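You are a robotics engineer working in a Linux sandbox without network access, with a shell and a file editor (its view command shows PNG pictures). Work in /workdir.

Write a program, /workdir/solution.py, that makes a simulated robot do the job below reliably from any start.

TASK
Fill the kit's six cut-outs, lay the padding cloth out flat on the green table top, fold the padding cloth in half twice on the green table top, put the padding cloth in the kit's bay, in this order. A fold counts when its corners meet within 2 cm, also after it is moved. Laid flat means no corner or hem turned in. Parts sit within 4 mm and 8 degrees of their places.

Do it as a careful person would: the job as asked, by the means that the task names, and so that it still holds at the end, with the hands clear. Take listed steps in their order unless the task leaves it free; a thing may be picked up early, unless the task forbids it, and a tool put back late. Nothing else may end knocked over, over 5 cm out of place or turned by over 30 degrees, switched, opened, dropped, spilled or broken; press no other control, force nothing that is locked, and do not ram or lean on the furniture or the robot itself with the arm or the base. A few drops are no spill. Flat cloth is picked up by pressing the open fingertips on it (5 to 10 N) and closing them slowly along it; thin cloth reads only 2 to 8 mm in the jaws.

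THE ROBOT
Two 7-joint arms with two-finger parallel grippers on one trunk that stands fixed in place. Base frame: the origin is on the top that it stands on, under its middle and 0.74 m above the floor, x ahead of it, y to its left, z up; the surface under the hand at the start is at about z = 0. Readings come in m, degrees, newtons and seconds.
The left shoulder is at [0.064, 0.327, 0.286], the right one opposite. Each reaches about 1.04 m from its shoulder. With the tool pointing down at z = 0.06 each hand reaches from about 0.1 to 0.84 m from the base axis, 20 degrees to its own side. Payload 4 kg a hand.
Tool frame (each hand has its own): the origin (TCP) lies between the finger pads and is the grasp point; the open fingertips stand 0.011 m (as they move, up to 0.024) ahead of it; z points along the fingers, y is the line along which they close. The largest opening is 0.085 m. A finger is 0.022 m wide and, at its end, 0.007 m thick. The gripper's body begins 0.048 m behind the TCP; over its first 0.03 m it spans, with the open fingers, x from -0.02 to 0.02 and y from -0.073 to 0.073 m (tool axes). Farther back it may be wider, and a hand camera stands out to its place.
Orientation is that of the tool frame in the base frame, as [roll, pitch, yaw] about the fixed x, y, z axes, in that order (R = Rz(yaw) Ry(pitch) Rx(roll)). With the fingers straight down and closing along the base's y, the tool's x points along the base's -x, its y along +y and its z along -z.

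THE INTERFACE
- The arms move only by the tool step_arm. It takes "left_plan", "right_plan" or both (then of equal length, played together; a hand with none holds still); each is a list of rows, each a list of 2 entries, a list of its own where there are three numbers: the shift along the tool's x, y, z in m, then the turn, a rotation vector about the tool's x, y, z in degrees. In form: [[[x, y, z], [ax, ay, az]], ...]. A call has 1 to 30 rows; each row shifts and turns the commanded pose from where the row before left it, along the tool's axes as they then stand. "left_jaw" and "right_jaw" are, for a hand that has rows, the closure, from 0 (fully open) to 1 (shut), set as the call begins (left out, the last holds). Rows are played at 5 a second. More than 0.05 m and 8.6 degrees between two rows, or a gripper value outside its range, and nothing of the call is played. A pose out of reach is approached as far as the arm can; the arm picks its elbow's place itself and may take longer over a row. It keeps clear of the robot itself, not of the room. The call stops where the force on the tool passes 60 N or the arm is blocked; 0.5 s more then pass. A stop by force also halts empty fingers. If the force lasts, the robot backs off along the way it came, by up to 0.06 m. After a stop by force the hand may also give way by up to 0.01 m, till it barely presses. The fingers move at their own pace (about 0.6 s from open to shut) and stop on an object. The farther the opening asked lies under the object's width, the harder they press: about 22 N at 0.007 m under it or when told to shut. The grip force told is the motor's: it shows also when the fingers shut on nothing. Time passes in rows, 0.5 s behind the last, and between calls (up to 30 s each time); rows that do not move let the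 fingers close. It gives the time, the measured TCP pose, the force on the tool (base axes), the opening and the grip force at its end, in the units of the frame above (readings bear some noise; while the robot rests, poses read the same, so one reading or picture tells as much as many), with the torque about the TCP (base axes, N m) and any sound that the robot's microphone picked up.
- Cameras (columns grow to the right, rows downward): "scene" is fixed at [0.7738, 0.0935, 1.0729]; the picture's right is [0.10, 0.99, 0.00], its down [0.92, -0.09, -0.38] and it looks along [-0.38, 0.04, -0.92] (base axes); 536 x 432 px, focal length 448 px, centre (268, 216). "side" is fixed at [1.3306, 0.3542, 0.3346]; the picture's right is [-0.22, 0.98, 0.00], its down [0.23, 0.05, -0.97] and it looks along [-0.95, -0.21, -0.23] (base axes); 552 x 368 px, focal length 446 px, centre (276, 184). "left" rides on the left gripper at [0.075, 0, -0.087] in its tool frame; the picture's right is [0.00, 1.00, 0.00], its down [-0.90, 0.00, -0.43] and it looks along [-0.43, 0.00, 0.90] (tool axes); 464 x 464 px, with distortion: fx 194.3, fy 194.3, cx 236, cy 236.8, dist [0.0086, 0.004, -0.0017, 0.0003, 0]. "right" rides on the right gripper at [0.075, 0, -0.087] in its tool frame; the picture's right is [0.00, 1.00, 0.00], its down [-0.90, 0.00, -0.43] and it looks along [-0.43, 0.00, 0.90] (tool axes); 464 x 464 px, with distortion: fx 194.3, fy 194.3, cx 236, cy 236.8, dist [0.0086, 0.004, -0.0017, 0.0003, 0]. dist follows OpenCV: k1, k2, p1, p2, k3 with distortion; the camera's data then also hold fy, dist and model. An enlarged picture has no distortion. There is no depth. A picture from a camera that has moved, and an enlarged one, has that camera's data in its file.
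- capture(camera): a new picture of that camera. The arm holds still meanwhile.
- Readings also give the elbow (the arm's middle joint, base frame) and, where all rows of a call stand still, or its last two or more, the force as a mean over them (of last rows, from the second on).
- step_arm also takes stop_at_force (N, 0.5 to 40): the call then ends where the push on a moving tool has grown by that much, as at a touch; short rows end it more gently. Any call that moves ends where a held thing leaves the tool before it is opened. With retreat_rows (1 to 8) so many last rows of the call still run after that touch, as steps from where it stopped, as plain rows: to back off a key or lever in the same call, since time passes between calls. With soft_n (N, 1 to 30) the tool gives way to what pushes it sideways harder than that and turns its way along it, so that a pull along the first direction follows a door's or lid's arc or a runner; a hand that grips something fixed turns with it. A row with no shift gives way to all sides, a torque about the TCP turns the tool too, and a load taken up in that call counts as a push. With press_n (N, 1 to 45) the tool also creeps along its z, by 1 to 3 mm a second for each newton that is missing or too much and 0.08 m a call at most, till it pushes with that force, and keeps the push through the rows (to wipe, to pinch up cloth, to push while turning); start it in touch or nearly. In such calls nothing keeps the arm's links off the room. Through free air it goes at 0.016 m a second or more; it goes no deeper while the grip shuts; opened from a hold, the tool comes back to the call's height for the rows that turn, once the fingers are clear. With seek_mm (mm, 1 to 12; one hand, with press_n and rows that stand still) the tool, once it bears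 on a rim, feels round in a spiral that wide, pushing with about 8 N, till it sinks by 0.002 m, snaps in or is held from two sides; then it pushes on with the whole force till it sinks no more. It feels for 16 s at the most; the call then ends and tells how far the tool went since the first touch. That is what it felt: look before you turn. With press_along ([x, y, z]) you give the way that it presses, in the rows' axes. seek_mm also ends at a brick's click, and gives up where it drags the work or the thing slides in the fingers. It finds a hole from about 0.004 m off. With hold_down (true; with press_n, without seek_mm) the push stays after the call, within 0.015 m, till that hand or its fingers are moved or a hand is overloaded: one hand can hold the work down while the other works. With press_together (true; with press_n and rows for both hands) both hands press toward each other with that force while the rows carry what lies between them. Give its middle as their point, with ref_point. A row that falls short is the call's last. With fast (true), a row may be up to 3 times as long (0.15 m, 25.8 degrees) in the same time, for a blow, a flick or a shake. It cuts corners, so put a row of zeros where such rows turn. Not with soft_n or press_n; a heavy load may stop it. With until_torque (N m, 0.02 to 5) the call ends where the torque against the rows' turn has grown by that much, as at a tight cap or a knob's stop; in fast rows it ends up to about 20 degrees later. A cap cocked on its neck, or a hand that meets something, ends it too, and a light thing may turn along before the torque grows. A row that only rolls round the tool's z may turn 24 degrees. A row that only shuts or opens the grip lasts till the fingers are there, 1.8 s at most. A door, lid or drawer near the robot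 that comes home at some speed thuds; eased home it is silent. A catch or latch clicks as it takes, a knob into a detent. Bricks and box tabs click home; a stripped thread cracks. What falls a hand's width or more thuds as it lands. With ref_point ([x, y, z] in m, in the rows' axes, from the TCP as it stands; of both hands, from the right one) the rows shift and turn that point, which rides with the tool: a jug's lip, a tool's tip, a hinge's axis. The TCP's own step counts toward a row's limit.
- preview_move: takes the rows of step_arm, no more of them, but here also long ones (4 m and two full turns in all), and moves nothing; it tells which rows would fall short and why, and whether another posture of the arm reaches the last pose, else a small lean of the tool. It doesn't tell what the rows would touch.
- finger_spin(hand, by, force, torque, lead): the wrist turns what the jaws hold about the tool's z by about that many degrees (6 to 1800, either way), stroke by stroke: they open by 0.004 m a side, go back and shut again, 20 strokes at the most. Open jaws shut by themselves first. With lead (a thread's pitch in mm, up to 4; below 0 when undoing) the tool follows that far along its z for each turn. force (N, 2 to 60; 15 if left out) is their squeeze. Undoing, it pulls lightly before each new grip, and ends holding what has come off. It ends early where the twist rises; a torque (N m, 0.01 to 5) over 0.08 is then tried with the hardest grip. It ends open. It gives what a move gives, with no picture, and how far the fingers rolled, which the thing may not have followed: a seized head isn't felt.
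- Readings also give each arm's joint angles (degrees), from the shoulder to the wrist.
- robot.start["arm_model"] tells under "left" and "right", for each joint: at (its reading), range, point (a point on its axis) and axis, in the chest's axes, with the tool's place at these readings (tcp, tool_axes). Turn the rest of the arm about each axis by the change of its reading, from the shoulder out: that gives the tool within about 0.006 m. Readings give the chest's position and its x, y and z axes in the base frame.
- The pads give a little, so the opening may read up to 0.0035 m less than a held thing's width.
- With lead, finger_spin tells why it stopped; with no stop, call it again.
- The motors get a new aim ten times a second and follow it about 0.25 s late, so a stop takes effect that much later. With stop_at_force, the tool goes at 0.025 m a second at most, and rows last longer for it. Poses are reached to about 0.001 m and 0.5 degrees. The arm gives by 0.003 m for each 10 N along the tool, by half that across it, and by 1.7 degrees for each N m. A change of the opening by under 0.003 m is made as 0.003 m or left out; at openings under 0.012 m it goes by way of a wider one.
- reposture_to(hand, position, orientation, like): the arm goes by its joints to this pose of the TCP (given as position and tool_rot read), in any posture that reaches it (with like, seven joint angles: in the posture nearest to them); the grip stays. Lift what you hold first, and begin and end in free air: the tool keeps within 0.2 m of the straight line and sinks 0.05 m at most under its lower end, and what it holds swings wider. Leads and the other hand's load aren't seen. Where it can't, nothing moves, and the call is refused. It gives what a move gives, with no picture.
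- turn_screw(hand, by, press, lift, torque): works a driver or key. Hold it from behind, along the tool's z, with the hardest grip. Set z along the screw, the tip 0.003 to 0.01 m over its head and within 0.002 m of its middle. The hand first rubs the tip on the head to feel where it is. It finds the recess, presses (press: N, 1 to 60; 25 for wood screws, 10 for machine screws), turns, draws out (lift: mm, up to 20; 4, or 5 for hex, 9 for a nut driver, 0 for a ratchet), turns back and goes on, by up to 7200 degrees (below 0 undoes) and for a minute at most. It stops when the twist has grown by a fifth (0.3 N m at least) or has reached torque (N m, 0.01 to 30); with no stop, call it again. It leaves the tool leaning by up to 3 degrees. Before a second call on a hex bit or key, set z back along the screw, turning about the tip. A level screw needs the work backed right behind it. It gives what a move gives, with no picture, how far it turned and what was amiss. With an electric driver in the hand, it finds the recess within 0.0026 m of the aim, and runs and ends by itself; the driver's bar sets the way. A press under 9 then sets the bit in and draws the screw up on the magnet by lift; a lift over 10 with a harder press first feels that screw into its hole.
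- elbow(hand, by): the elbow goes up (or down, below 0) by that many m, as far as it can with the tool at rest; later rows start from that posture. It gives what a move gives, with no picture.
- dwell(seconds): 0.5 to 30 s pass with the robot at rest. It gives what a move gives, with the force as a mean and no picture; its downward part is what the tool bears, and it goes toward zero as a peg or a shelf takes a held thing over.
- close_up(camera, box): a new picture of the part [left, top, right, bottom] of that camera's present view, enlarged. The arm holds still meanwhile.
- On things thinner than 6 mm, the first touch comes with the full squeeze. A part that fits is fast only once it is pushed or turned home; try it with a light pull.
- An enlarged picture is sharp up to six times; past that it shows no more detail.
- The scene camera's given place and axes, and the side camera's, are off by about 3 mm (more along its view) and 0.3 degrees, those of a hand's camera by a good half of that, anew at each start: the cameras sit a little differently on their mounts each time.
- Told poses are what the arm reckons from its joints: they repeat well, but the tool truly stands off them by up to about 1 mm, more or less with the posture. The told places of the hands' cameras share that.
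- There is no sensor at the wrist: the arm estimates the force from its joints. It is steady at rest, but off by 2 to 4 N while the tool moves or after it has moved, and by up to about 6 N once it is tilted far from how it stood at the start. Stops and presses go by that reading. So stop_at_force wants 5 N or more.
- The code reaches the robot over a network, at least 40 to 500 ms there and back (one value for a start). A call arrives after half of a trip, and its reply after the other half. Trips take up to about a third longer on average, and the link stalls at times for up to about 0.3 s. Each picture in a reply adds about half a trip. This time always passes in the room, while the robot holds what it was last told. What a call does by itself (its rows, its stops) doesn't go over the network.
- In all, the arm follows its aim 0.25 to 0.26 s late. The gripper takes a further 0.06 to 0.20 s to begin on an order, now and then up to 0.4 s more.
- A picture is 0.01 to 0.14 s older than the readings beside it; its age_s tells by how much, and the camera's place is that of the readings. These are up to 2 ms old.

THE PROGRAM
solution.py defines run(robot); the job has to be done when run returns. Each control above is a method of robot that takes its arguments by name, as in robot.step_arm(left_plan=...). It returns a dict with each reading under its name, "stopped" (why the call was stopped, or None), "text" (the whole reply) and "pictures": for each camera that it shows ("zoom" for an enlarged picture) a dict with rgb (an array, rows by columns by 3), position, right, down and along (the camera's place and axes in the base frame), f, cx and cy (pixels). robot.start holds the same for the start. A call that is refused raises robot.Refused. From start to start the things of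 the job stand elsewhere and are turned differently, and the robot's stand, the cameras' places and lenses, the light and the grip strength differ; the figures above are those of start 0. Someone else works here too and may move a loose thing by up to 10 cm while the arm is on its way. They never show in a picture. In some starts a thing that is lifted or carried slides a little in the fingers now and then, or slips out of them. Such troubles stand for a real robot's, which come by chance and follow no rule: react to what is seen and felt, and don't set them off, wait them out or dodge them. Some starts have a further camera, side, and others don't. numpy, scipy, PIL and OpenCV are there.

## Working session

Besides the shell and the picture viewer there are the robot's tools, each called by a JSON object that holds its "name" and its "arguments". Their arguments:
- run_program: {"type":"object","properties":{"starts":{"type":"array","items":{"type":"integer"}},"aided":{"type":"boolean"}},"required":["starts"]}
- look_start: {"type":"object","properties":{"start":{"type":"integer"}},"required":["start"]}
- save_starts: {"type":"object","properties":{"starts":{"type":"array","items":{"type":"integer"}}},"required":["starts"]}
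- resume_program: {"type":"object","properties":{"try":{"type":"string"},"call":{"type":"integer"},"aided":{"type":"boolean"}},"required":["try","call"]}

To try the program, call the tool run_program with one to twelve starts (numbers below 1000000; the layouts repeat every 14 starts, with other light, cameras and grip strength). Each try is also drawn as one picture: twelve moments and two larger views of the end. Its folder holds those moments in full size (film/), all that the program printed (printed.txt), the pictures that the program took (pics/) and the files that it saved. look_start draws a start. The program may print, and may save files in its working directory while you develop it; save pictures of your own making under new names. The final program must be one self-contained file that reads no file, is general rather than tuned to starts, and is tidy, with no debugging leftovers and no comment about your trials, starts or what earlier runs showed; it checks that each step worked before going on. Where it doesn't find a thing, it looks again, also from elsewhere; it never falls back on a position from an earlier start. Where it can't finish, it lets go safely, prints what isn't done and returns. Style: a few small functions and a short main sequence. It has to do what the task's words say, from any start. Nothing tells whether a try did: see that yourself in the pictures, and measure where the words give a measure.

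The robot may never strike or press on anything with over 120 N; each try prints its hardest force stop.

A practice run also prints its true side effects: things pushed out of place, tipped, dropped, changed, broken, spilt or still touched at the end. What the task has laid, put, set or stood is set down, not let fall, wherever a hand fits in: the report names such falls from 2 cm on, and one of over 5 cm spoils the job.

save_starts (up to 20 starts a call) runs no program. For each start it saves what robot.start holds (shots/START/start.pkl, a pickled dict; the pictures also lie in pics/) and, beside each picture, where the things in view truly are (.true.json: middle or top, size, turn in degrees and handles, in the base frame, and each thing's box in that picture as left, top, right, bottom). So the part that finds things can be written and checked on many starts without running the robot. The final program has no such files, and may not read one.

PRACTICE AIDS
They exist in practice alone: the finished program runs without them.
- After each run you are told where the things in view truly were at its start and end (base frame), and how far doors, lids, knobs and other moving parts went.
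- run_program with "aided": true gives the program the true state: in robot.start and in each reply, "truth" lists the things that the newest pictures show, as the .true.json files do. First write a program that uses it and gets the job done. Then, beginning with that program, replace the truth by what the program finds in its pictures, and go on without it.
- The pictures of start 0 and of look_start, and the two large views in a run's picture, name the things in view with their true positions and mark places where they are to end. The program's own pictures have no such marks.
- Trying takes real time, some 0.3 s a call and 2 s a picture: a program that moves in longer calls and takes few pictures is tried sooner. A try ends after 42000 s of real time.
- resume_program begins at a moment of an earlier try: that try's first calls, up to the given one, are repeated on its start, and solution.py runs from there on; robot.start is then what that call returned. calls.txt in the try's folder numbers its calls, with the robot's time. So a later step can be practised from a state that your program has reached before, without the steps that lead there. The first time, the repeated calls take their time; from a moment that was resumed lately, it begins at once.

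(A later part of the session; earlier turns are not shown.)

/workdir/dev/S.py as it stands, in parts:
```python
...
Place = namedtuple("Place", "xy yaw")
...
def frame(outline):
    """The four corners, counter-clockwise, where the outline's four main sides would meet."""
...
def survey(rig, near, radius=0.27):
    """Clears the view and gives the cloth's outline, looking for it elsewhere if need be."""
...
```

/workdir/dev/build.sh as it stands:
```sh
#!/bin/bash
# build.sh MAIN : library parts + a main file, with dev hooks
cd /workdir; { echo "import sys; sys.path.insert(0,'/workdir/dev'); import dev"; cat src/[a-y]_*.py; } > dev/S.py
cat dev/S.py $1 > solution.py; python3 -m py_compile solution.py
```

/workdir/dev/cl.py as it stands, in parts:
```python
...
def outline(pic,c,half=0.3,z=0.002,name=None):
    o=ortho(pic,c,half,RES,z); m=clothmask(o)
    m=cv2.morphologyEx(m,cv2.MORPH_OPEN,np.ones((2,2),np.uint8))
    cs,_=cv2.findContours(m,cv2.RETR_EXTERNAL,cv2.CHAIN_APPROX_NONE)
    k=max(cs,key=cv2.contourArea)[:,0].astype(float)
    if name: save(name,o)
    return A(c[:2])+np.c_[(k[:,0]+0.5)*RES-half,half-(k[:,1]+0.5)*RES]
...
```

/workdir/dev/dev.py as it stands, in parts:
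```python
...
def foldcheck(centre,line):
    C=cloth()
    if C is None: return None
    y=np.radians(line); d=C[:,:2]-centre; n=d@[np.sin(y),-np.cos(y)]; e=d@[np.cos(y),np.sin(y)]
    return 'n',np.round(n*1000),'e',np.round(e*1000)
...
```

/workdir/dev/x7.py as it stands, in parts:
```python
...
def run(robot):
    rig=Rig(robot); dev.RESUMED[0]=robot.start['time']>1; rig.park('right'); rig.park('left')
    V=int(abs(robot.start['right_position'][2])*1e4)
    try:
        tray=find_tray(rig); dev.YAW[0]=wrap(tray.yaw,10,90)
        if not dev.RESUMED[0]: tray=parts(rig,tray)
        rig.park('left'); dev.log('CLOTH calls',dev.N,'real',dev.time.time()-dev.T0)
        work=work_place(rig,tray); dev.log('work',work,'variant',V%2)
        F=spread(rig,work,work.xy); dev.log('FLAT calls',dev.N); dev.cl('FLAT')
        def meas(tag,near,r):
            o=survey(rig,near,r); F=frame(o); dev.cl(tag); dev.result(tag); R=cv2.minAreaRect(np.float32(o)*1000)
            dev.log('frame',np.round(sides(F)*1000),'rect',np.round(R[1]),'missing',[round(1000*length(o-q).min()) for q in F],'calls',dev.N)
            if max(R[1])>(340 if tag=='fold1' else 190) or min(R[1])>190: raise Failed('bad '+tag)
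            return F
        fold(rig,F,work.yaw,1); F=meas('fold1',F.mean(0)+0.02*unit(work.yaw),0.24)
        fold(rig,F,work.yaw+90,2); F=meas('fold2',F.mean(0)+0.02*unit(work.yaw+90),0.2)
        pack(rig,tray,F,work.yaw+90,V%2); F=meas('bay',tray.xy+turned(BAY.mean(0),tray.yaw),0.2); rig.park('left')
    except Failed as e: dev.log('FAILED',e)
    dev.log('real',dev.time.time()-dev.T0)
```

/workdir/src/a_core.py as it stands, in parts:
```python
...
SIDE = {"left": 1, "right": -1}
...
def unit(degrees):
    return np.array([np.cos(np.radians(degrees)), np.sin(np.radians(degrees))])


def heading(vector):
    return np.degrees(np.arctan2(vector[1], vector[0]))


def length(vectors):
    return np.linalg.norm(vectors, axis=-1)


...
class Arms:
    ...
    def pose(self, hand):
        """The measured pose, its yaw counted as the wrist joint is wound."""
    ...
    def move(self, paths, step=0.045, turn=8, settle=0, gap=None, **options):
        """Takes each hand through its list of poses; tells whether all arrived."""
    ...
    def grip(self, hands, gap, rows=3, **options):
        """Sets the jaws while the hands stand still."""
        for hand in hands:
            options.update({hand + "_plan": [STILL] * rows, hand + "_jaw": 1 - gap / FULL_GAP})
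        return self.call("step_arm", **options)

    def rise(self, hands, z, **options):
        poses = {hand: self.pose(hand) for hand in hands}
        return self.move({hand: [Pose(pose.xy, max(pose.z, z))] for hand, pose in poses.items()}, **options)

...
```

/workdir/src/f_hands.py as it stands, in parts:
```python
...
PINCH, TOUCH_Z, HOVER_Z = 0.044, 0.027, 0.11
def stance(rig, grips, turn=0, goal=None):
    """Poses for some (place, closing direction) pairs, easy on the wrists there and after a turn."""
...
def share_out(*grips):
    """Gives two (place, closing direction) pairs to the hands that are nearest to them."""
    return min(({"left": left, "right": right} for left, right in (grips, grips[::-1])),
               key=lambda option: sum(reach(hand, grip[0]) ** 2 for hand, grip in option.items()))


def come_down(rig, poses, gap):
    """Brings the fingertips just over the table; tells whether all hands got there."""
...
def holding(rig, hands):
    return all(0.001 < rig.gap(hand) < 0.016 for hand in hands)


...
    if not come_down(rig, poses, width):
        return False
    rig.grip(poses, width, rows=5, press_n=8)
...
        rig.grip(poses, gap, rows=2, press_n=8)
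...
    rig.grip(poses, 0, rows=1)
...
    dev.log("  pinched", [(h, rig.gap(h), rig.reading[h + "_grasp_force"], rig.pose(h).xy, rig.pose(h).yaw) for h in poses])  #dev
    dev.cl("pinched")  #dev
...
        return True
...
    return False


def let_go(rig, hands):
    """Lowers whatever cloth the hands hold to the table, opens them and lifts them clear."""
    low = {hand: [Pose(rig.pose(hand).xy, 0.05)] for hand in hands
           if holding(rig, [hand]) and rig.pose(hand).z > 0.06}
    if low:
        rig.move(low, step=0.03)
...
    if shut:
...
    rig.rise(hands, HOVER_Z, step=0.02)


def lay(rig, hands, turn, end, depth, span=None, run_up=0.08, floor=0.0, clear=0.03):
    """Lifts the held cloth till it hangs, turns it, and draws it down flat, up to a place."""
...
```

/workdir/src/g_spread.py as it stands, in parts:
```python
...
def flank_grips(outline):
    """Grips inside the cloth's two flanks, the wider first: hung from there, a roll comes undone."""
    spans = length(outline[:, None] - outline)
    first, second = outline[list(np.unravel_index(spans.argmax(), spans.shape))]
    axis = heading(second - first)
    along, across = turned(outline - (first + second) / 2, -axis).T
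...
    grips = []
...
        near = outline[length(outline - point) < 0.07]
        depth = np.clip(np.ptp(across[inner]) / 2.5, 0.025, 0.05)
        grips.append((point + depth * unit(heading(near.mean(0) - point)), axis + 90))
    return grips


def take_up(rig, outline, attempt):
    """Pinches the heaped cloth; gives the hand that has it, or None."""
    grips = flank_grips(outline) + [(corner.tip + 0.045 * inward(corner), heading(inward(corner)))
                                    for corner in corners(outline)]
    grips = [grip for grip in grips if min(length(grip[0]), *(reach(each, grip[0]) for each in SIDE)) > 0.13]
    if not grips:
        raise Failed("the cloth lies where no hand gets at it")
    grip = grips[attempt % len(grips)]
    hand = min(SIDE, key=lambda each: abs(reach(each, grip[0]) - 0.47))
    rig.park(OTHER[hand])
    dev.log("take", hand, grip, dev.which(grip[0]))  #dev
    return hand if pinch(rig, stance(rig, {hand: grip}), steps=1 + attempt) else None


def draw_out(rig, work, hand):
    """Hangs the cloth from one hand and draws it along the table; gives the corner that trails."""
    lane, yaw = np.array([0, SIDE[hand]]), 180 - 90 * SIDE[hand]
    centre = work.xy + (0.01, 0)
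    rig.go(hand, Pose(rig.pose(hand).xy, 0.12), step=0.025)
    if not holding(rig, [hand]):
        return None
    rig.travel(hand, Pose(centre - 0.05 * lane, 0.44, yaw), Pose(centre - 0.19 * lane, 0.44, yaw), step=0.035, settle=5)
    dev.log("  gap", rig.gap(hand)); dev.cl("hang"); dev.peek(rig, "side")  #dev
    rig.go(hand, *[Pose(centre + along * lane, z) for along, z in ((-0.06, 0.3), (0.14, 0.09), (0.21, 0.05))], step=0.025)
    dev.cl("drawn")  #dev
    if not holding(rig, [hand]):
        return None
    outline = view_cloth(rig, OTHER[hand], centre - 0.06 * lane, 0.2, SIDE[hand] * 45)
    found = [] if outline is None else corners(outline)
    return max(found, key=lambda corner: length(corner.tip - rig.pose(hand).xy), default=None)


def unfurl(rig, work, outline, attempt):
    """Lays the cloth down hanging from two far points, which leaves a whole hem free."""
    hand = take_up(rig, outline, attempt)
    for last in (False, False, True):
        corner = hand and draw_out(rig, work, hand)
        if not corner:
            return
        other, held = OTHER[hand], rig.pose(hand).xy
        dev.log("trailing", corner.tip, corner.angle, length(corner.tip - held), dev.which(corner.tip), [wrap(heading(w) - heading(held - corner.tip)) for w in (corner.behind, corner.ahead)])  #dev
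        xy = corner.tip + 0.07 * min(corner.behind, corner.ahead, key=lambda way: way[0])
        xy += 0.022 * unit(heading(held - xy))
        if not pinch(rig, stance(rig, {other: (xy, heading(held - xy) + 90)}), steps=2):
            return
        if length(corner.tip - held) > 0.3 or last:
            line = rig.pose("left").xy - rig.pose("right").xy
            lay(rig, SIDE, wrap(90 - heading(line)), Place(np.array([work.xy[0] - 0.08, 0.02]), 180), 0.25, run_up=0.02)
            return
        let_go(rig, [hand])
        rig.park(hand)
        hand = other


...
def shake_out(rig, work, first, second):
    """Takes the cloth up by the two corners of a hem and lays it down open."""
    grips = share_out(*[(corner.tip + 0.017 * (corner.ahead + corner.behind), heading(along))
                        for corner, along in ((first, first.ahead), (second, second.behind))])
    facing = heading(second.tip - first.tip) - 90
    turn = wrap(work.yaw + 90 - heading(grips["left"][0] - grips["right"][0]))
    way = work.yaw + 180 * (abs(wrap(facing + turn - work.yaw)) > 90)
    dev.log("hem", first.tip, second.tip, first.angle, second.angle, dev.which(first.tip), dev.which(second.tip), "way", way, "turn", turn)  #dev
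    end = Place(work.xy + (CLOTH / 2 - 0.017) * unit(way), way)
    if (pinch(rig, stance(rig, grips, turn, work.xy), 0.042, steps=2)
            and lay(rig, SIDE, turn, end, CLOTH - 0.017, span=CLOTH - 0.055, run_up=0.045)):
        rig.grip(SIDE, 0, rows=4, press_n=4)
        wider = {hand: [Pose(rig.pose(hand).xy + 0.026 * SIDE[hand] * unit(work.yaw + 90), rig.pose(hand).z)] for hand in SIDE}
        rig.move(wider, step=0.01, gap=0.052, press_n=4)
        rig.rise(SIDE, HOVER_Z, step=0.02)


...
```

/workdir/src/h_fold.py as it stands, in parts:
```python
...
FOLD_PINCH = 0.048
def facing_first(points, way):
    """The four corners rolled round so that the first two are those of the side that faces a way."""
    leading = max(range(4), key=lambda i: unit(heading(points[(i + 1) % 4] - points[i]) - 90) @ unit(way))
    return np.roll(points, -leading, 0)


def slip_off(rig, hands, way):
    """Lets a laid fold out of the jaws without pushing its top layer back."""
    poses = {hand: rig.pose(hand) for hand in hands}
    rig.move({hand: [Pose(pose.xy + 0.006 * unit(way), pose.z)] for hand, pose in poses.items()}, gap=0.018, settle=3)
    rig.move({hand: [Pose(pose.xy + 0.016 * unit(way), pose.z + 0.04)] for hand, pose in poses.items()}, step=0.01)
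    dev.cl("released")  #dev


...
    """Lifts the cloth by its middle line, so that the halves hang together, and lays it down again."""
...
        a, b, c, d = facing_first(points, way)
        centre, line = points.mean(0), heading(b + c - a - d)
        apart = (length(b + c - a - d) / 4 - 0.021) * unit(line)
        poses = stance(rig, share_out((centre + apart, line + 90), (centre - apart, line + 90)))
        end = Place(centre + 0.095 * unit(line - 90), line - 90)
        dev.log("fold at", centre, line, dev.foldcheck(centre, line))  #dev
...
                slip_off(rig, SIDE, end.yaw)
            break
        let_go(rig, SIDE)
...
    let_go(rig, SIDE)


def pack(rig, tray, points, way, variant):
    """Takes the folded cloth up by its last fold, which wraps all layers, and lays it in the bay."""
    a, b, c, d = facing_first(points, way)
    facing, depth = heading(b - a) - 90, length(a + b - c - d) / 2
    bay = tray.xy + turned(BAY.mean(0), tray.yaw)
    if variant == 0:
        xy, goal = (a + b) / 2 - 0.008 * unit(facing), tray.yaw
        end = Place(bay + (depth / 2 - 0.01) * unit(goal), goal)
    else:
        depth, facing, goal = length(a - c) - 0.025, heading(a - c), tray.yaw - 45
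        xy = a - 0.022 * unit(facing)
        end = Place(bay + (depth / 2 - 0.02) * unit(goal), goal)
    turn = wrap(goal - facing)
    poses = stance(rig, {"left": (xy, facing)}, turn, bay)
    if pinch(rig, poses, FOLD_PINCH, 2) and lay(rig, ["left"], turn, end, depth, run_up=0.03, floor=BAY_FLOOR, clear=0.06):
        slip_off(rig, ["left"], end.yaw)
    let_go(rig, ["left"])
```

View /workdir/dev/m1.png

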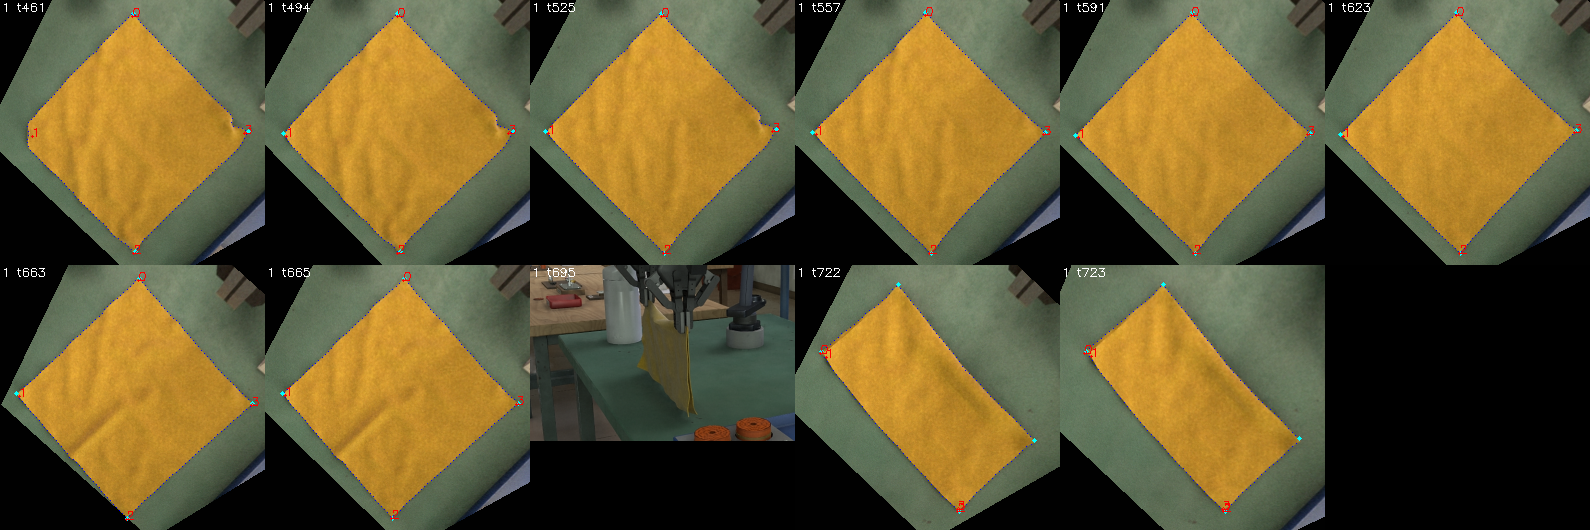

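```bash
cd /workdir && python3 - <<'E'
p='src/f_hands.py'; s=open(p).read()
old=s[s.index("def pinch("):s.index("def let_go")]
new='''def pinch(rig, poses, width=PINCH, layers=1, steps=6):
    """Presses the open fingertips on cloth and closes them; tells whether all hands have enough of it."""
    if not come_down(rig, poses, width):
        return False
    rig.grip(poses, width, rows=5, press_n=8)
    for gap in np.linspace(width, 0.005, steps + 1)[1:]:
        rig.grip(poses, gap, rows=2, press_n=8)
    pressed = {hand: rig.pose(hand) for hand in poses}
    rig.move({hand: [pose._replace(z=pose.z + 0.0022)] for hand, pose in pressed.items()})
    rig.grip(poses, 0, rows=1)
    rig.move({hand: [pose._replace(z=pose.z + 0.012)] for hand, pose in pressed.items()}, step=0.005)
    dev.log("  pinched", [(h, rig.gap(h), rig.reading[h + "_grasp_force"], rig.pose(h).xy, rig.pose(h).yaw) for h in poses])  #dev
    dev.cl("pinched")  #dev
    if holding(rig, poses) and all(rig.gap(hand) > 0.0016 * layers for hand in poses):
        return True
    rig.move({hand: [pose._replace(z=pose.z + 0.003)] for hand, pose in pressed.items()}, step=0.005)
    rig.grip(poses, width, rows=5, press_n=4)
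    return False


'''
s=s.replace(old,new)
s=s.replace('''    rig.grip(hands, 0.03)
    rig.rise(hands, HOVER_Z, step=0.02)''','''    shut = [hand for hand in hands if holding(rig, [hand])]
    if shut:
        rig.grip(shut, 0.03)
    rig.rise(hands, HOVER_Z, step=0.02)''')
open(p,'w').write(s)
p='src/g_spread.py'; s=open(p).read()
s=s.replace('''    across *= abs(along) < 0.3 * spans.max()
    grips = []
    for side in sorted((1, -1), key=lambda each: -max(each * across)):
        point = outline[np.argmax(side * across - 0.1 * abs(along))]
''','''    inner = abs(along) < 0.3 * spans.max()
    grips = []
    for side in sorted((1, -1), key=lambda each: -max(each * across[inner])):
        point = outline[inner][np.argmax((side * across - 0.1 * abs(along))[inner])]
''').replace("np.ptp(across) / 2.5","np.ptp(across[inner]) / 2.5")
s=s.replace("pinch(rig, stance(rig, {hand: grip}))","pinch(rig, stance(rig, {hand: grip}), steps=1 + attempt)")
s=s.replace('''    if rig.gap(hand) < 0.0016:
        return None
''','''    if not holding(rig, [hand]):
        return None
''')
s=s.replace("heading(held - xy) + 90)})):","heading(held - xy) + 90)}), steps=2):")
s=s.replace("turn, work.xy), 0.042)","turn, work.xy), 0.042, steps=2)")
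open(p,'w').write(s)
p='src/h_fold.py'; s=open(p).read()
old=s[s.index("def fold("):s.index("def pack")]
new='''def fold(rig, points, way, layers):
    """Lifts the cloth by its middle line, so that the halves hang together, and lays it down again."""
    for _ in range(4):
        a, b, c, d = facing_first(points, way)
        centre, line = points.mean(0), heading(b + c - a - d)
        apart = (length(b + c - a - d) / 4 - 0.021) * unit(line)
        poses = stance(rig, share_out((centre + apart, line + 90), (centre - apart, line + 90)))
        end = Place(centre + 0.095 * unit(line - 90), line - 90)
        dev.log("fold at", centre, line, dev.foldcheck(centre, line))  #dev
        if pinch(rig, poses, FOLD_PINCH, layers):
            if lay(rig, SIDE, 0, end, length(a + b - c - d) / 4):
                slip_off(rig, SIDE, end.yaw)
            break
        let_go(rig, SIDE)
        points = frame(survey(rig, centre))
    let_go(rig, SIDE)


'''
s=s.replace(old,new).replace("FOLD_PINCH, True) and","FOLD_PINCH, 2) and")
open(p,'w').write(s)
p='dev/x7.py'; s=open(p).read()
s=s.replace("fold(rig,F,work.yaw,False)","fold(rig,F,work.yaw,1)").replace("work.yaw+90,True)","work.yaw+90,2)").replace("if max(R[1])>(340 if tag=='fold1' else 190)","if max(R[1])>(340 if tag=='fold1' else 190) or min(R[1])>190")
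open(p,'w').write(s)
E
dev/build.sh dev/x7.py
```

```text
(no output)
```

{"name": "run_program", "arguments": {"starts": [0,1,2,3,4,5,6,7,9,10,12,13], "aided": true}}

```text
start 0: the program ran to its end; ended at 1507 s after 661 calls; force stops 0; side effects: none; picture: runs/060_start0/film.png
truly, at the start (base frame, m): lashing coil middle [0.396, -0.081, 0.013], turned -134.0 degrees; small cam buckle middle [0.424, 0.202, 0.01], turned -72.0 degrees; edge guard middle [0.487, 0.149, 0.018], turned -156.0 degrees; lashing coil middle [0.497, -0.009, 0.013], turned 40.0 degrees; small cam buckle middle [0.368, 0.095, 0.01], turned 47.0 degrees; edge guard middle [0.283, 0.094, 0.018], turned -145.0 degrees; padding cloth middle [0.198, -0.143, 0.019], its own corners [[0.172, -0.244, 0.007], [0.242, -0.173, 0.002], [0.282, -0.114, 0.001], [0.143, -0.093, 0.002]], 21% lying open; green table top top [0.276, 0.163, 0.0], turned 45.0 degrees; kit's bay top [0.54, 0.365, 0.004], turned 45.0 degrees; leaflet middle [0.362, 0.521, 0.133], turned 42.0 degrees; kit tray middle [0.594, 0.311, 0.012], turned 45.0 degrees
truly, at the end (base frame, m): lashing coil middle [0.597, 0.213, 0.029], turned -134.0 degrees; small cam buckle middle [0.649, 0.265, 0.026], turned 45.0 degrees; edge guard middle [0.746, 0.264, 0.034], turned 44.0 degrees; lashing coil middle [0.647, 0.166, 0.029], turned 25.0 degrees; small cam buckle middle [0.698, 0.217, 0.026], turned 45.0 degrees; edge guard middle [0.699, 0.313, 0.034], turned 45.0 degrees; padding cloth middle [0.364, 0.066, 0.002], its own corners [[0.394, -0.116, 0.001], [0.541, 0.059, 0.008], [0.4, 0.253, 0.001], [0.19, 0.122, 0.001]], 85% lying open; green table top top [0.276, 0.163, 0.0], turned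 45.0 degrees; kit's bay top [0.54, 0.365, 0.004], turned 45.0 degrees; leaflet middle [0.362, 0.521, 0.133], turned 42.0 degrees; kit tray middle [0.594, 0.311, 0.012], turned 45.0 degrees

start 1: the program ran to its end; ended at 627 s after 342 calls; force stops 0; side effects: none; picture: runs/060_start1/film.png
truly, at the start (base frame, m): lashing coil middle [0.487, 0.115, 0.013], turned -172.0 degrees; small cam buckle middle [0.365, 0.107, 0.01], turned 15.0 degrees; edge guard middle [0.468, -0.074, 0.018], turned -124.0 degrees; lashing coil middle [0.368, 0.233, 0.013], turned 60.0 degrees; small cam buckle middle [0.398, 0.024, 0.01], turned 176.0 degrees; edge guard middle [0.591, 0.073, 0.018], turned -91.0 degrees; padding cloth middle [0.121, -0.167, 0.022], its own corners [[0.09, -0.264, 0.007], [0.153, -0.201, 0.002], [0.199, -0.129, 0.001], [0.06, -0.129, 0.001]], 19% lying open; green table top top [0.276, 0.163, 0.0], turned 45.0 degrees; kit's bay top [0.54, 0.365, 0.004], turned 45.0 degrees; leaflet middle [0.347, 0.513, 0.133], turned 50.0 degrees; kit tray middle [0.594, 0.311, 0.012], turned 45.0 degrees
truly, at the end (base frame, m): lashing coil middle [0.597, 0.212, 0.029], turned 161.0 degrees; small cam buckle middle [0.649, 0.266, 0.026], turned 45.0 degrees; edge guard middle [0.697, 0.312, 0.034], turned 45.0 degrees; lashing coil middle [0.647, 0.165, 0.029], turned 31.0 degrees; small cam buckle middle [0.697, 0.216, 0.026], turned 45.0 degrees; edge guard middle [0.746, 0.264, 0.034], turned 45.0 degrees; padding cloth middle [0.369, 0.077, 0.005], its own corners [[0.542, 0.043, 0.004], [0.373, 0.283, 0.011], [0.174, 0.1, 0.002], [0.361, -0.121, 0.016]], 82% lying open; green table top top [0.276, 0.163, 0.0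], turned 45.0 degrees; kit's bay top [0.54, 0.365, 0.004], turned 45.0 degrees; leaflet middle [0.347, 0.513, 0.133], turned 50.0 degrees; kit tray middle [0.594, 0.311, 0.012], turned 45.0 degrees

start 2: the program ran to its end; ended at 1007 s after 494 calls; force stops 0; side effects: none; picture: runs/060_start2/film.png
truly, at the start (base frame, m): lashing coil middle [0.272, -0.099, 0.013], turned 132.0 degrees; small cam buckle middle [0.404, 0.258, 0.01], turned -103.0 degrees; edge guard middle [0.597, 0.06, 0.018], turned 175.0 degrees; lashing coil middle [0.449, 0.038, 0.013], turned 61.0 degrees; small cam buckle middle [0.395, 0.136, 0.01], turned -174.0 degrees; edge guard middle [0.478, -0.057, 0.018], turned -68.0 degrees; padding cloth middle [0.146, -0.069, 0.023], its own corners [[0.087, -0.166, 0.008], [0.177, -0.104, 0.009], [0.257, -0.032, 0.001], [0.088, -0.024, 0.001]], 24% lying open; green table top top [0.276, 0.163, 0.0], turned 45.0 degrees; kit's bay top [0.54, 0.365, 0.004], turned 45.0 degrees; leaflet middle [0.323, 0.475, 0.133], turned 44.0 degrees; kit tray middle [0.594, 0.311, 0.012], turned 45.0 degrees
truly, at the end (base frame, m): lashing coil middle [0.599, 0.214, 0.029], turned 147.0 degrees; small cam buckle middle [0.699, 0.216, 0.026], turned 45.0 degrees; edge guard middle [0.747, 0.264, 0.034], turned 45.0 degrees; lashing coil middle [0.647, 0.166, 0.029], turned 49.0 degrees; small cam buckle middle [0.649, 0.265, 0.026], turned 45.0 degrees; edge guard middle [0.697, 0.313, 0.034], turned 45.0 degrees; padding cloth middle [0.541, 0.394, 0.012], its own corners [[0.447, 0.43, 0.029], [0.462, 0.437, 0.028], [0.445, 0.428, 0.037], [0.444, 0.415, 0.023]], 25% lying open; green table top top [0.276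, 0.163, 0.0], turned 45.0 degrees; kit's bay top [0.54, 0.365, 0.004], turned 45.0 degrees; leaflet middle [0.323, 0.475, 0.133], turned 44.0 degrees; kit tray middle [0.594, 0.311, 0.012], turned 45.0 degrees

start 3: the program ran to its end; ended at 1105 s after 537 calls; force stops 0; side effects: none; picture: runs/060_start3/film.png
truly, at the start (base frame, m): lashing coil middle [0.368, 0.213, 0.013], turned -141.0 degrees; small cam buckle middle [0.326, 0.369, 0.01], turned 124.0 degrees; edge guard middle [0.485, 0.094, 0.018], turned -43.0 degrees; lashing coil middle [0.118, 0.136, 0.013], turned 160.0 degrees; small cam buckle middle [0.196, 0.33, 0.01], turned -97.0 degrees; edge guard middle [0.476, 0.227, 0.018], turned 156.0 degrees; padding cloth middle [0.261, -0.113, 0.018], its own corners [[0.325, -0.204, 0.004], [0.312, -0.101, 0.001], [0.286, -0.021, 0.001], [0.169, -0.121, 0.002]], 22% lying open; green table top top [0.18, 0.21, 0.0], turned 90.0 degrees; kit's bay top [0.224, 0.54, 0.004], turned 90.0 degrees; kit tray middle [0.3, 0.54, 0.012], turned 90.0 degrees
truly, at the end (base frame, m): lashing coil middle [0.439, 0.475, 0.029], turned 144.0 degrees; small cam buckle middle [0.439, 0.546, 0.026], turned 90.0 degrees; edge guard middle [0.372, 0.614, 0.034], turned 90.0 degrees; lashing coil middle [0.372, 0.474, 0.029], turned -125.0 degrees; small cam buckle middle [0.372, 0.546, 0.026], turned 90.0 degrees; edge guard middle [0.44, 0.615, 0.034], turned 90.0 degrees; padding cloth middle [0.317, -0.001, 0.004], its own corners [[0.175, 0.148, 0.004], [0.169, -0.15, 0.008], [0.45, -0.144, 0.001], [0.446, 0.147, 0.008]], 85% lying open; green table top top [0.18, 0.21, 0.0], turned 90.0 degrees; kit's bay top [0.224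, 0.54, 0.004], turned 90.0 degrees; kit tray middle [0.3, 0.54, 0.012], turned 90.0 degrees

start 4: the program ran to its end; ended at 694 s after 382 calls; force stops 1, the hardest at 163 N; side effects: none; picture: runs/060_start4/film.png
truly, at the start (base frame, m): lashing coil middle [0.509, 0.104, 0.013], turned 129.0 degrees; small cam buckle middle [0.34, 0.132, 0.01], turned -16.0 degrees; edge guard middle [0.486, -0.018, 0.018], turned 13.0 degrees; lashing coil middle [0.379, 0.256, 0.013], turned -100.0 degrees; small cam buckle middle [0.436, 0.079, 0.01], turned -143.0 degrees; edge guard middle [0.334, 0.036, 0.018], turned 63.0 degrees; padding cloth middle [0.167, -0.138, 0.021], its own corners [[0.11, -0.229, 0.006], [0.203, -0.184, 0.001], [0.263, -0.138, 0.001], [0.111, -0.067, 0.001]], 22% lying open; green table top top [0.276, 0.163, 0.0], turned 45.0 degrees; kit's bay top [0.54, 0.365, 0.004], turned 45.0 degrees; kit tray middle [0.594, 0.311, 0.012], turned 45.0 degrees; leaflet middle [0.396, 0.585, 0.133], turned 41.0 degrees
truly, at the end (base frame, m): lashing coil middle [0.597, 0.215, 0.029], turned 55.0 degrees; small cam buckle middle [0.65, 0.266, 0.026], turned 45.0 degrees; edge guard middle [0.745, 0.265, 0.034], turned 45.0 degrees; lashing coil middle [0.646, 0.166, 0.029], turned -130.0 degrees; small cam buckle middle [0.698, 0.217, 0.026], turned 45.0 degrees; edge guard middle [0.697, 0.314, 0.034], turned 45.0 degrees; padding cloth middle [0.374, 0.089, 0.003], its own corners [[0.589, 0.086, 0.001], [0.378, -0.079, 0.001], [0.166, 0.116, 0.001], [0.376, 0.302, 0.009]], 90% lying open; green table top top [0.276, 0.163, 0.0], turned 45.0 degrees; kit's bay top [0.54, 0.365, 0.004], turned 45.0 degrees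; kit tray middle [0.594, 0.311, 0.012], turned 45.0 degrees; leaflet middle [0.396, 0.585, 0.133], turned 41.0 degrees

start 5: the program ran to its end; ended at 803 s after 382 calls; force stops 1, the hardest at 66 N; side effects: none; picture: runs/060_start5/film.png
truly, at the start (base frame, m): lashing coil middle [0.341, -0.062, 0.013], turned -38.0 degrees; small cam buckle middle [0.601, 0.069, 0.01], turned -159.0 degrees; edge guard middle [0.186, 0.062, 0.018], turned -162.0 degrees; lashing coil middle [0.351, 0.047, 0.013], turned -44.0 degrees; small cam buckle middle [0.403, 0.187, 0.01], turned -38.0 degrees; edge guard middle [0.447, 0.035, 0.018], turned 69.0 degrees; padding cloth middle [0.12, -0.141, 0.019], its own corners [[0.095, -0.249, 0.005], [0.162, -0.186, 0.002], [0.2, -0.114, 0.001], [0.063, -0.093, 0.001]], 23% lying open; green table top top [0.276, 0.163, 0.0], turned 45.0 degrees; kit's bay top [0.54, 0.365, 0.004], turned 45.0 degrees; leaflet middle [0.346, 0.546, 0.133], turned 43.0 degrees; kit tray middle [0.594, 0.311, 0.012], turned 45.0 degrees
truly, at the end (base frame, m): lashing coil middle [0.599, 0.214, 0.029], turned -30.0 degrees; small cam buckle middle [0.65, 0.265, 0.026], turned 45.0 degrees; edge guard middle [0.698, 0.313, 0.034], turned 44.0 degrees; lashing coil middle [0.647, 0.166, 0.029], turned -45.0 degrees; small cam buckle middle [0.697, 0.217, 0.026], turned 44.0 degrees; edge guard middle [0.745, 0.265, 0.034], turned 45.0 degrees; padding cloth middle [0.334, 0.006, 0.005], its own corners [[0.312, -0.209, 0.001], [0.498, 0.033, 0.013], [0.281, 0.223, 0.007], [0.372, -0.015, 0.003]], 64% lying open; green table top top [0.276, 0.163, 0.0], turned 45.0 degrees; kit's bay top [0.54, 0.365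, 0.004], turned 45.0 degrees; kit tray middle [0.594, 0.311, 0.012], turned 45.0 degrees; leaflet middle [0.346, 0.546, 0.133], turned 43.0 degrees

start 6: the program ran to its end; ended at 838 s after 443 calls; force stops 4, the hardest at 86 N; side effects: none; picture: runs/060_start6/film.png
truly, at the start (base frame, m): lashing coil middle [0.355, 0.203, 0.013], turned -131.0 degrees; small cam buckle middle [0.214, 0.258, 0.01], turned -112.0 degrees; edge guard middle [0.213, 0.154, 0.018], turned -160.0 degrees; lashing coil middle [0.459, 0.156, 0.013], turned 172.0 degrees; small cam buckle middle [0.32, 0.302, 0.01], turned 117.0 degrees; edge guard middle [0.236, 0.348, 0.018], turned 94.0 degrees; padding cloth middle [0.34, -0.082, 0.018], its own corners [[0.393, -0.167, 0.01], [0.397, -0.079, 0.001], [0.371, 0.002, 0.001], [0.249, -0.101, 0.001]], 23% lying open; green table top top [0.18, 0.21, 0.0], turned 90.0 degrees; kit's bay top [0.224, 0.54, 0.004], turned 90.0 degrees; kit tray middle [0.3, 0.54, 0.012], turned 90.0 degrees
truly, at the end (base frame, m): lashing coil middle [0.372, 0.474, 0.029], turned -132.0 degrees; small cam buckle middle [0.372, 0.545, 0.026], turned 90.0 degrees; edge guard middle [0.291, 0.092, 0.02], turned 155.0 degrees; lashing coil middle [0.44, 0.474, 0.029], turned -173.0 degrees; small cam buckle middle [0.441, 0.546, 0.026], turned 90.0 degrees; edge guard middle [0.372, 0.614, 0.034], turned 90.0 degrees; padding cloth middle [0.335, -0.124, 0.012], its own corners [[0.413, -0.258, 0.001], [0.323, -0.069, 0.004], [0.333, 0.042, 0.003], [0.264, -0.057, 0.032]], 30% lying open; green table top top [0.18, 0.21, 0.0], turned 90.0 degrees; kit's bay top [0.224, 0.54, 0.004], turned 90.0 degrees

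start 7: the program ran to its end; ended at 680 s after 349 calls; force stops 2, the hardest at 70 N; side effects: none; picture: runs/060_start7/film.png
truly, at the start (base frame, m): lashing coil middle [0.572, 0.062, 0.013], turned 118.0 degrees; small cam buckle middle [0.273, 0.035, 0.01], turned -6.0 degrees; edge guard middle [0.44, 0.181, 0.018], turned 156.0 degrees; lashing coil middle [0.367, 0.122, 0.013], turned 69.0 degrees; small cam buckle middle [0.36, -0.013, 0.01], turned -59.0 degrees; edge guard middle [0.467, 0.093, 0.018], turned 22.0 degrees; padding cloth middle [0.186, -0.1, 0.019], its own corners [[0.198, -0.21, 0.009], [0.24, -0.13, 0.001], [0.261, -0.043, 0.001], [0.109, -0.061, 0.002]], 23% lying open; green table top top [0.276, 0.163, 0.0], turned 45.0 degrees; kit's bay top [0.54, 0.365, 0.004], turned 45.0 degrees; leaflet middle [0.293, 0.488, 0.133], turned 52.0 degrees; kit tray middle [0.594, 0.311, 0.012], turned 45.0 degrees
truly, at the end (base frame, m): lashing coil middle [0.647, 0.166, 0.029], turned 42.0 degrees; small cam buckle middle [0.648, 0.265, 0.026], turned 45.0 degrees; edge guard middle [0.745, 0.265, 0.034], turned 45.0 degrees; lashing coil middle [0.599, 0.214, 0.029], turned 9.0 degrees; small cam buckle middle [0.698, 0.217, 0.026], turned 44.0 degrees; edge guard middle [0.697, 0.312, 0.034], turned 45.0 degrees; padding cloth middle [0.358, -0.067, 0.012], its own corners [[0.351, -0.107, 0.015], [0.286, -0.026, 0.017], [0.378, 0.11, 0.001], [0.346, -0.03, 0.021]], 34% lying open; green table top top [0.276, 0.163, 0.0], turned 45.0 degrees; kit's bay top [0.54, 0.365, 0.004], turned 45.0 degrees; kit tray middle [0.594, 0.311, 0.012], turned 45.0 degrees

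start 9: the program ran to its end; ended at 612 s after 319 calls; force stops 2, the hardest at 84 N; side effects: none; picture: runs/060_start9/film.png
truly, at the start (base frame, m): lashing coil middle [0.503, 0.079, 0.013], turned 40.0 degrees; small cam buckle middle [0.311, 0.114, 0.01], turned 154.0 degrees; edge guard middle [0.472, -0.031, 0.018], turned 153.0 degrees; lashing coil middle [0.284, 0.01, 0.013], turned 104.0 degrees; small cam buckle middle [0.399, -0.109, 0.01], turned -139.0 degrees; edge guard middle [0.481, 0.172, 0.018], turned 38.0 degrees; padding cloth middle [0.162, -0.167, 0.019], its own corners [[0.137, -0.269, 0.006], [0.202, -0.201, 0.001], [0.242, -0.104, 0.001], [0.064, -0.124, 0.001]], 25% lying open; green table top top [0.276, 0.163, 0.0], turned 45.0 degrees; kit's bay top [0.54, 0.365, 0.004], turned 45.0 degrees; kit tray middle [0.594, 0.311, 0.012], turned 45.0 degrees; leaflet middle [0.318, 0.511, 0.133], turned 49.0 degrees
truly, at the end (base frame, m): lashing coil middle [0.646, 0.165, 0.029], turned 25.0 degrees; small cam buckle middle [0.649, 0.264, 0.026], turned 45.0 degrees; edge guard middle [0.697, 0.311, 0.034], turned 45.0 degrees; lashing coil middle [0.598, 0.213, 0.029], turned 105.0 degrees; small cam buckle middle [0.697, 0.216, 0.026], turned 45.0 degrees; edge guard middle [0.745, 0.264, 0.034], turned 45.0 degrees; padding cloth middle [0.353, 0.251, 0.021], its own corners [[0.401, 0.211, 0.004], [0.364, 0.208, 0.031], [0.424, 0.156, 0.004], [0.352, 0.184, 0.001]], 17% lying open; green table top top [0.276, 0.163, 0.0], turned 45.0 degrees; kit's bay top [0.54, 0.365, 0.004], turned 45.0 degrees; leaflet middle [0.318, 0.511, 0.133], turned 49.0 degrees; kit tray middle [0.594, 0.311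, 0.012], turned 45.0 degrees

start 10: the program crashed; ended at 413 s after 247 calls; force stops 1, the hardest at 75 N; side effects: lk cloth is still touched; picture: runs/060_start10/film.png
truly, at the start (base frame, m): lashing coil middle [0.393, 0.048, 0.013], turned -27.0 degrees; small cam buckle middle [0.545, 0.123, 0.01], turned 92.0 degrees; edge guard middle [0.252, -0.107, 0.018], turned -47.0 degrees; lashing coil middle [0.171, 0.151, 0.013], turned -49.0 degrees; small cam buckle middle [0.336, 0.121, 0.01], turned -166.0 degrees; edge guard middle [0.43, 0.223, 0.018], turned -177.0 degrees; padding cloth middle [0.153, -0.123, 0.023], its own corners [[0.11, -0.205, 0.009], [0.194, -0.164, 0.001], [0.25, -0.079, 0.03], [0.088, -0.075, 0.003]], 22% lying open; green table top top [0.276, 0.163, 0.0], turned 45.0 degrees; kit's bay top [0.54, 0.365, 0.004], turned 45.0 degrees; leaflet middle [0.359, 0.525, 0.133], turned 47.0 degrees; kit tray middle [0.594, 0.311, 0.012], turned 45.0 degrees
truly, at the end (base frame, m): lashing coil middle [0.647, 0.166, 0.029], turned -41.0 degrees; small cam buckle middle [0.698, 0.217, 0.026], turned 45.0 degrees; edge guard middle [0.698, 0.312, 0.034], turned 44.0 degrees; lashing coil middle [0.599, 0.213, 0.029], turned -41.0 degrees; small cam buckle middle [0.649, 0.265, 0.026], turned 45.0 degrees; edge guard middle [0.746, 0.265, 0.034], turned 45.0 degrees; padding cloth middle [0.353, 0.206, 0.013], its own corners [[0.399, 0.064, 0.025], [0.319, 0.088, 0.001], [0.378, 0.213, 0.001], [0.367, 0.263, 0.01]], 31% lying open; green table top top [0.276, 0.163, 0.0], turned 45.0 degrees; kit's bay top [0.54, 0.365, 0.004], turned 45.0 degrees; leaflet middle [0.359, 0.525, 0.133], turned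 47.0 degrees; kit tray middle [0.594, 0.311, 0.012], turned 45.0 degrees
Traceback (most recent call last):
  File "solution.py", line 1204, in run
    F=spread(rig,work,work.xy); dev.log('FLAT calls',dev.N); dev.cl('FLAT')
  File "solution.py", line 1115, in spread
    outline = survey(rig, near)
  File "solution.py", line 815, in survey
    rig.park("right")
    ~~~~~~~~^^^^^^^^^
  File "solution.py", line 216, in park
    self.call("reposture_to", hand=hand, position=[*spot.tolist(), 0.36],
    ~~~~~~~~~^^^^^^^^^^^^^^^^^^^^^^^^^^^^^^^^^^^^^^^^^^^^^^^^^^^^^^^^^^^^
  File "solution.py", line 125, in call
    reply = getattr(self.robot, control)(**arguments)
Refused: it found no way there; nothing moved

start 12: the program ran to its end; ended at 845 s after 420 calls; force stops 0; side effects: none; picture: runs/060_start12/film.png
truly, at the start (base frame, m): lashing coil middle [0.582, 0.028, 0.013], turned 34.0 degrees; small cam buckle middle [0.339, 0.238, 0.01], turned -117.0 degrees; edge guard middle [0.484, 0.169, 0.018], turned 58.0 degrees; lashing coil middle [0.416, 0.09, 0.013], turned 34.0 degrees; small cam buckle middle [0.384, -0.038, 0.01], turned 72.0 degrees; edge guard middle [0.272, 0.083, 0.018], turned -133.0 degrees; padding cloth middle [0.203, -0.084, 0.022], its own corners [[0.136, -0.167, 0.007], [0.233, -0.132, 0.001], [0.299, -0.092, 0.001], [0.157, -0.015, 0.001]], 21% lying open; green table top top [0.276, 0.163, 0.0], turned 45.0 degrees; kit's bay top [0.54, 0.365, 0.004], turned 45.0 degrees; leaflet middle [0.383, 0.561, 0.133], turned 41.0 degrees; kit tray middle [0.594, 0.311, 0.012], turned 45.0 degrees
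truly, at the end (base frame, m): lashing coil middle [0.647, 0.166, 0.029], turned 34.0 degrees; small cam buckle middle [0.698, 0.216, 0.026], turned 45.0 degrees; edge guard middle [0.745, 0.265, 0.034], turned 45.0 degrees; lashing coil middle [0.598, 0.215, 0.029], turned 18.0 degrees; small cam buckle middle [0.65, 0.264, 0.026], turned 45.0 degrees; edge guard middle [0.698, 0.312, 0.034], turned 45.0 degrees; padding cloth middle [0.321, 0.075, 0.003], its own corners [[0.309, 0.295, 0.001], [0.153, 0.05, 0.001], [0.322, -0.14, 0.012], [0.517, 0.082, 0.023]], 92% lying open; green table top top [0.276, 0.163, 0.0], turned 45.0 degrees; kit's bay top [0.54, 0.365, 0.004], turned 45.0 degrees

start 13: the program ran to its end; ended at 855 s after 402 calls; force stops 0; side effects: none; picture: runs/060_start13/film.png
truly, at the start (base frame, m): lashing coil middle [0.233, 0.25, 0.013], turned -151.0 degrees; small cam buckle middle [0.475, 0.165, 0.01], turned -175.0 degrees; edge guard middle [0.552, 0.05, 0.018], turned -114.0 degrees; lashing coil middle [0.566, 0.281, 0.013], turned -61.0 degrees; small cam buckle middle [0.467, 0.052, 0.01], turned -164.0 degrees; edge guard middle [0.382, 0.096, 0.018], turned -41.0 degrees; padding cloth middle [0.441, -0.08, 0.024], its own corners [[0.484, -0.185, 0.005], [0.497, -0.083, 0.001], [0.475, 0.017, 0.001], [0.378, -0.087, 0.001]], 20% lying open; green table top top [0.28, 0.21, 0.0], turned 90.0 degrees; kit's bay top [0.324, 0.54, 0.004], turned 90.0 degrees; kit tray middle [0.4, 0.54, 0.012], turned 90.0 degrees; leaflet middle [0.09, 0.625, 0.133], turned 93.0 degrees
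truly, at the end (base frame, m): lashing coil middle [0.473, 0.474, 0.029], turned -136.0 degrees; small cam buckle middle [0.471, 0.547, 0.026], turned 90.0 degrees; edge guard middle [0.541, 0.615, 0.034], turned 90.0 degrees; lashing coil middle [0.541, 0.475, 0.029], turned -62.0 degrees; small cam buckle middle [0.54, 0.546, 0.026], turned 90.0 degrees; edge guard middle [0.473, 0.615, 0.034], turned 90.0 degrees; padding cloth middle [0.358, -0.172, 0.014], its own corners [[0.357, -0.057, 0.001], [0.424, -0.215, 0.001], [0.324, -0.056, 0.007], [0.337, -0.17, 0.006]], 20% lying open; green table top top [0.28, 0.21, 0.0], turned 90.0 degrees; kit's bay top [0.324, 0.54, 0.004], turned 90.0 degrees
```

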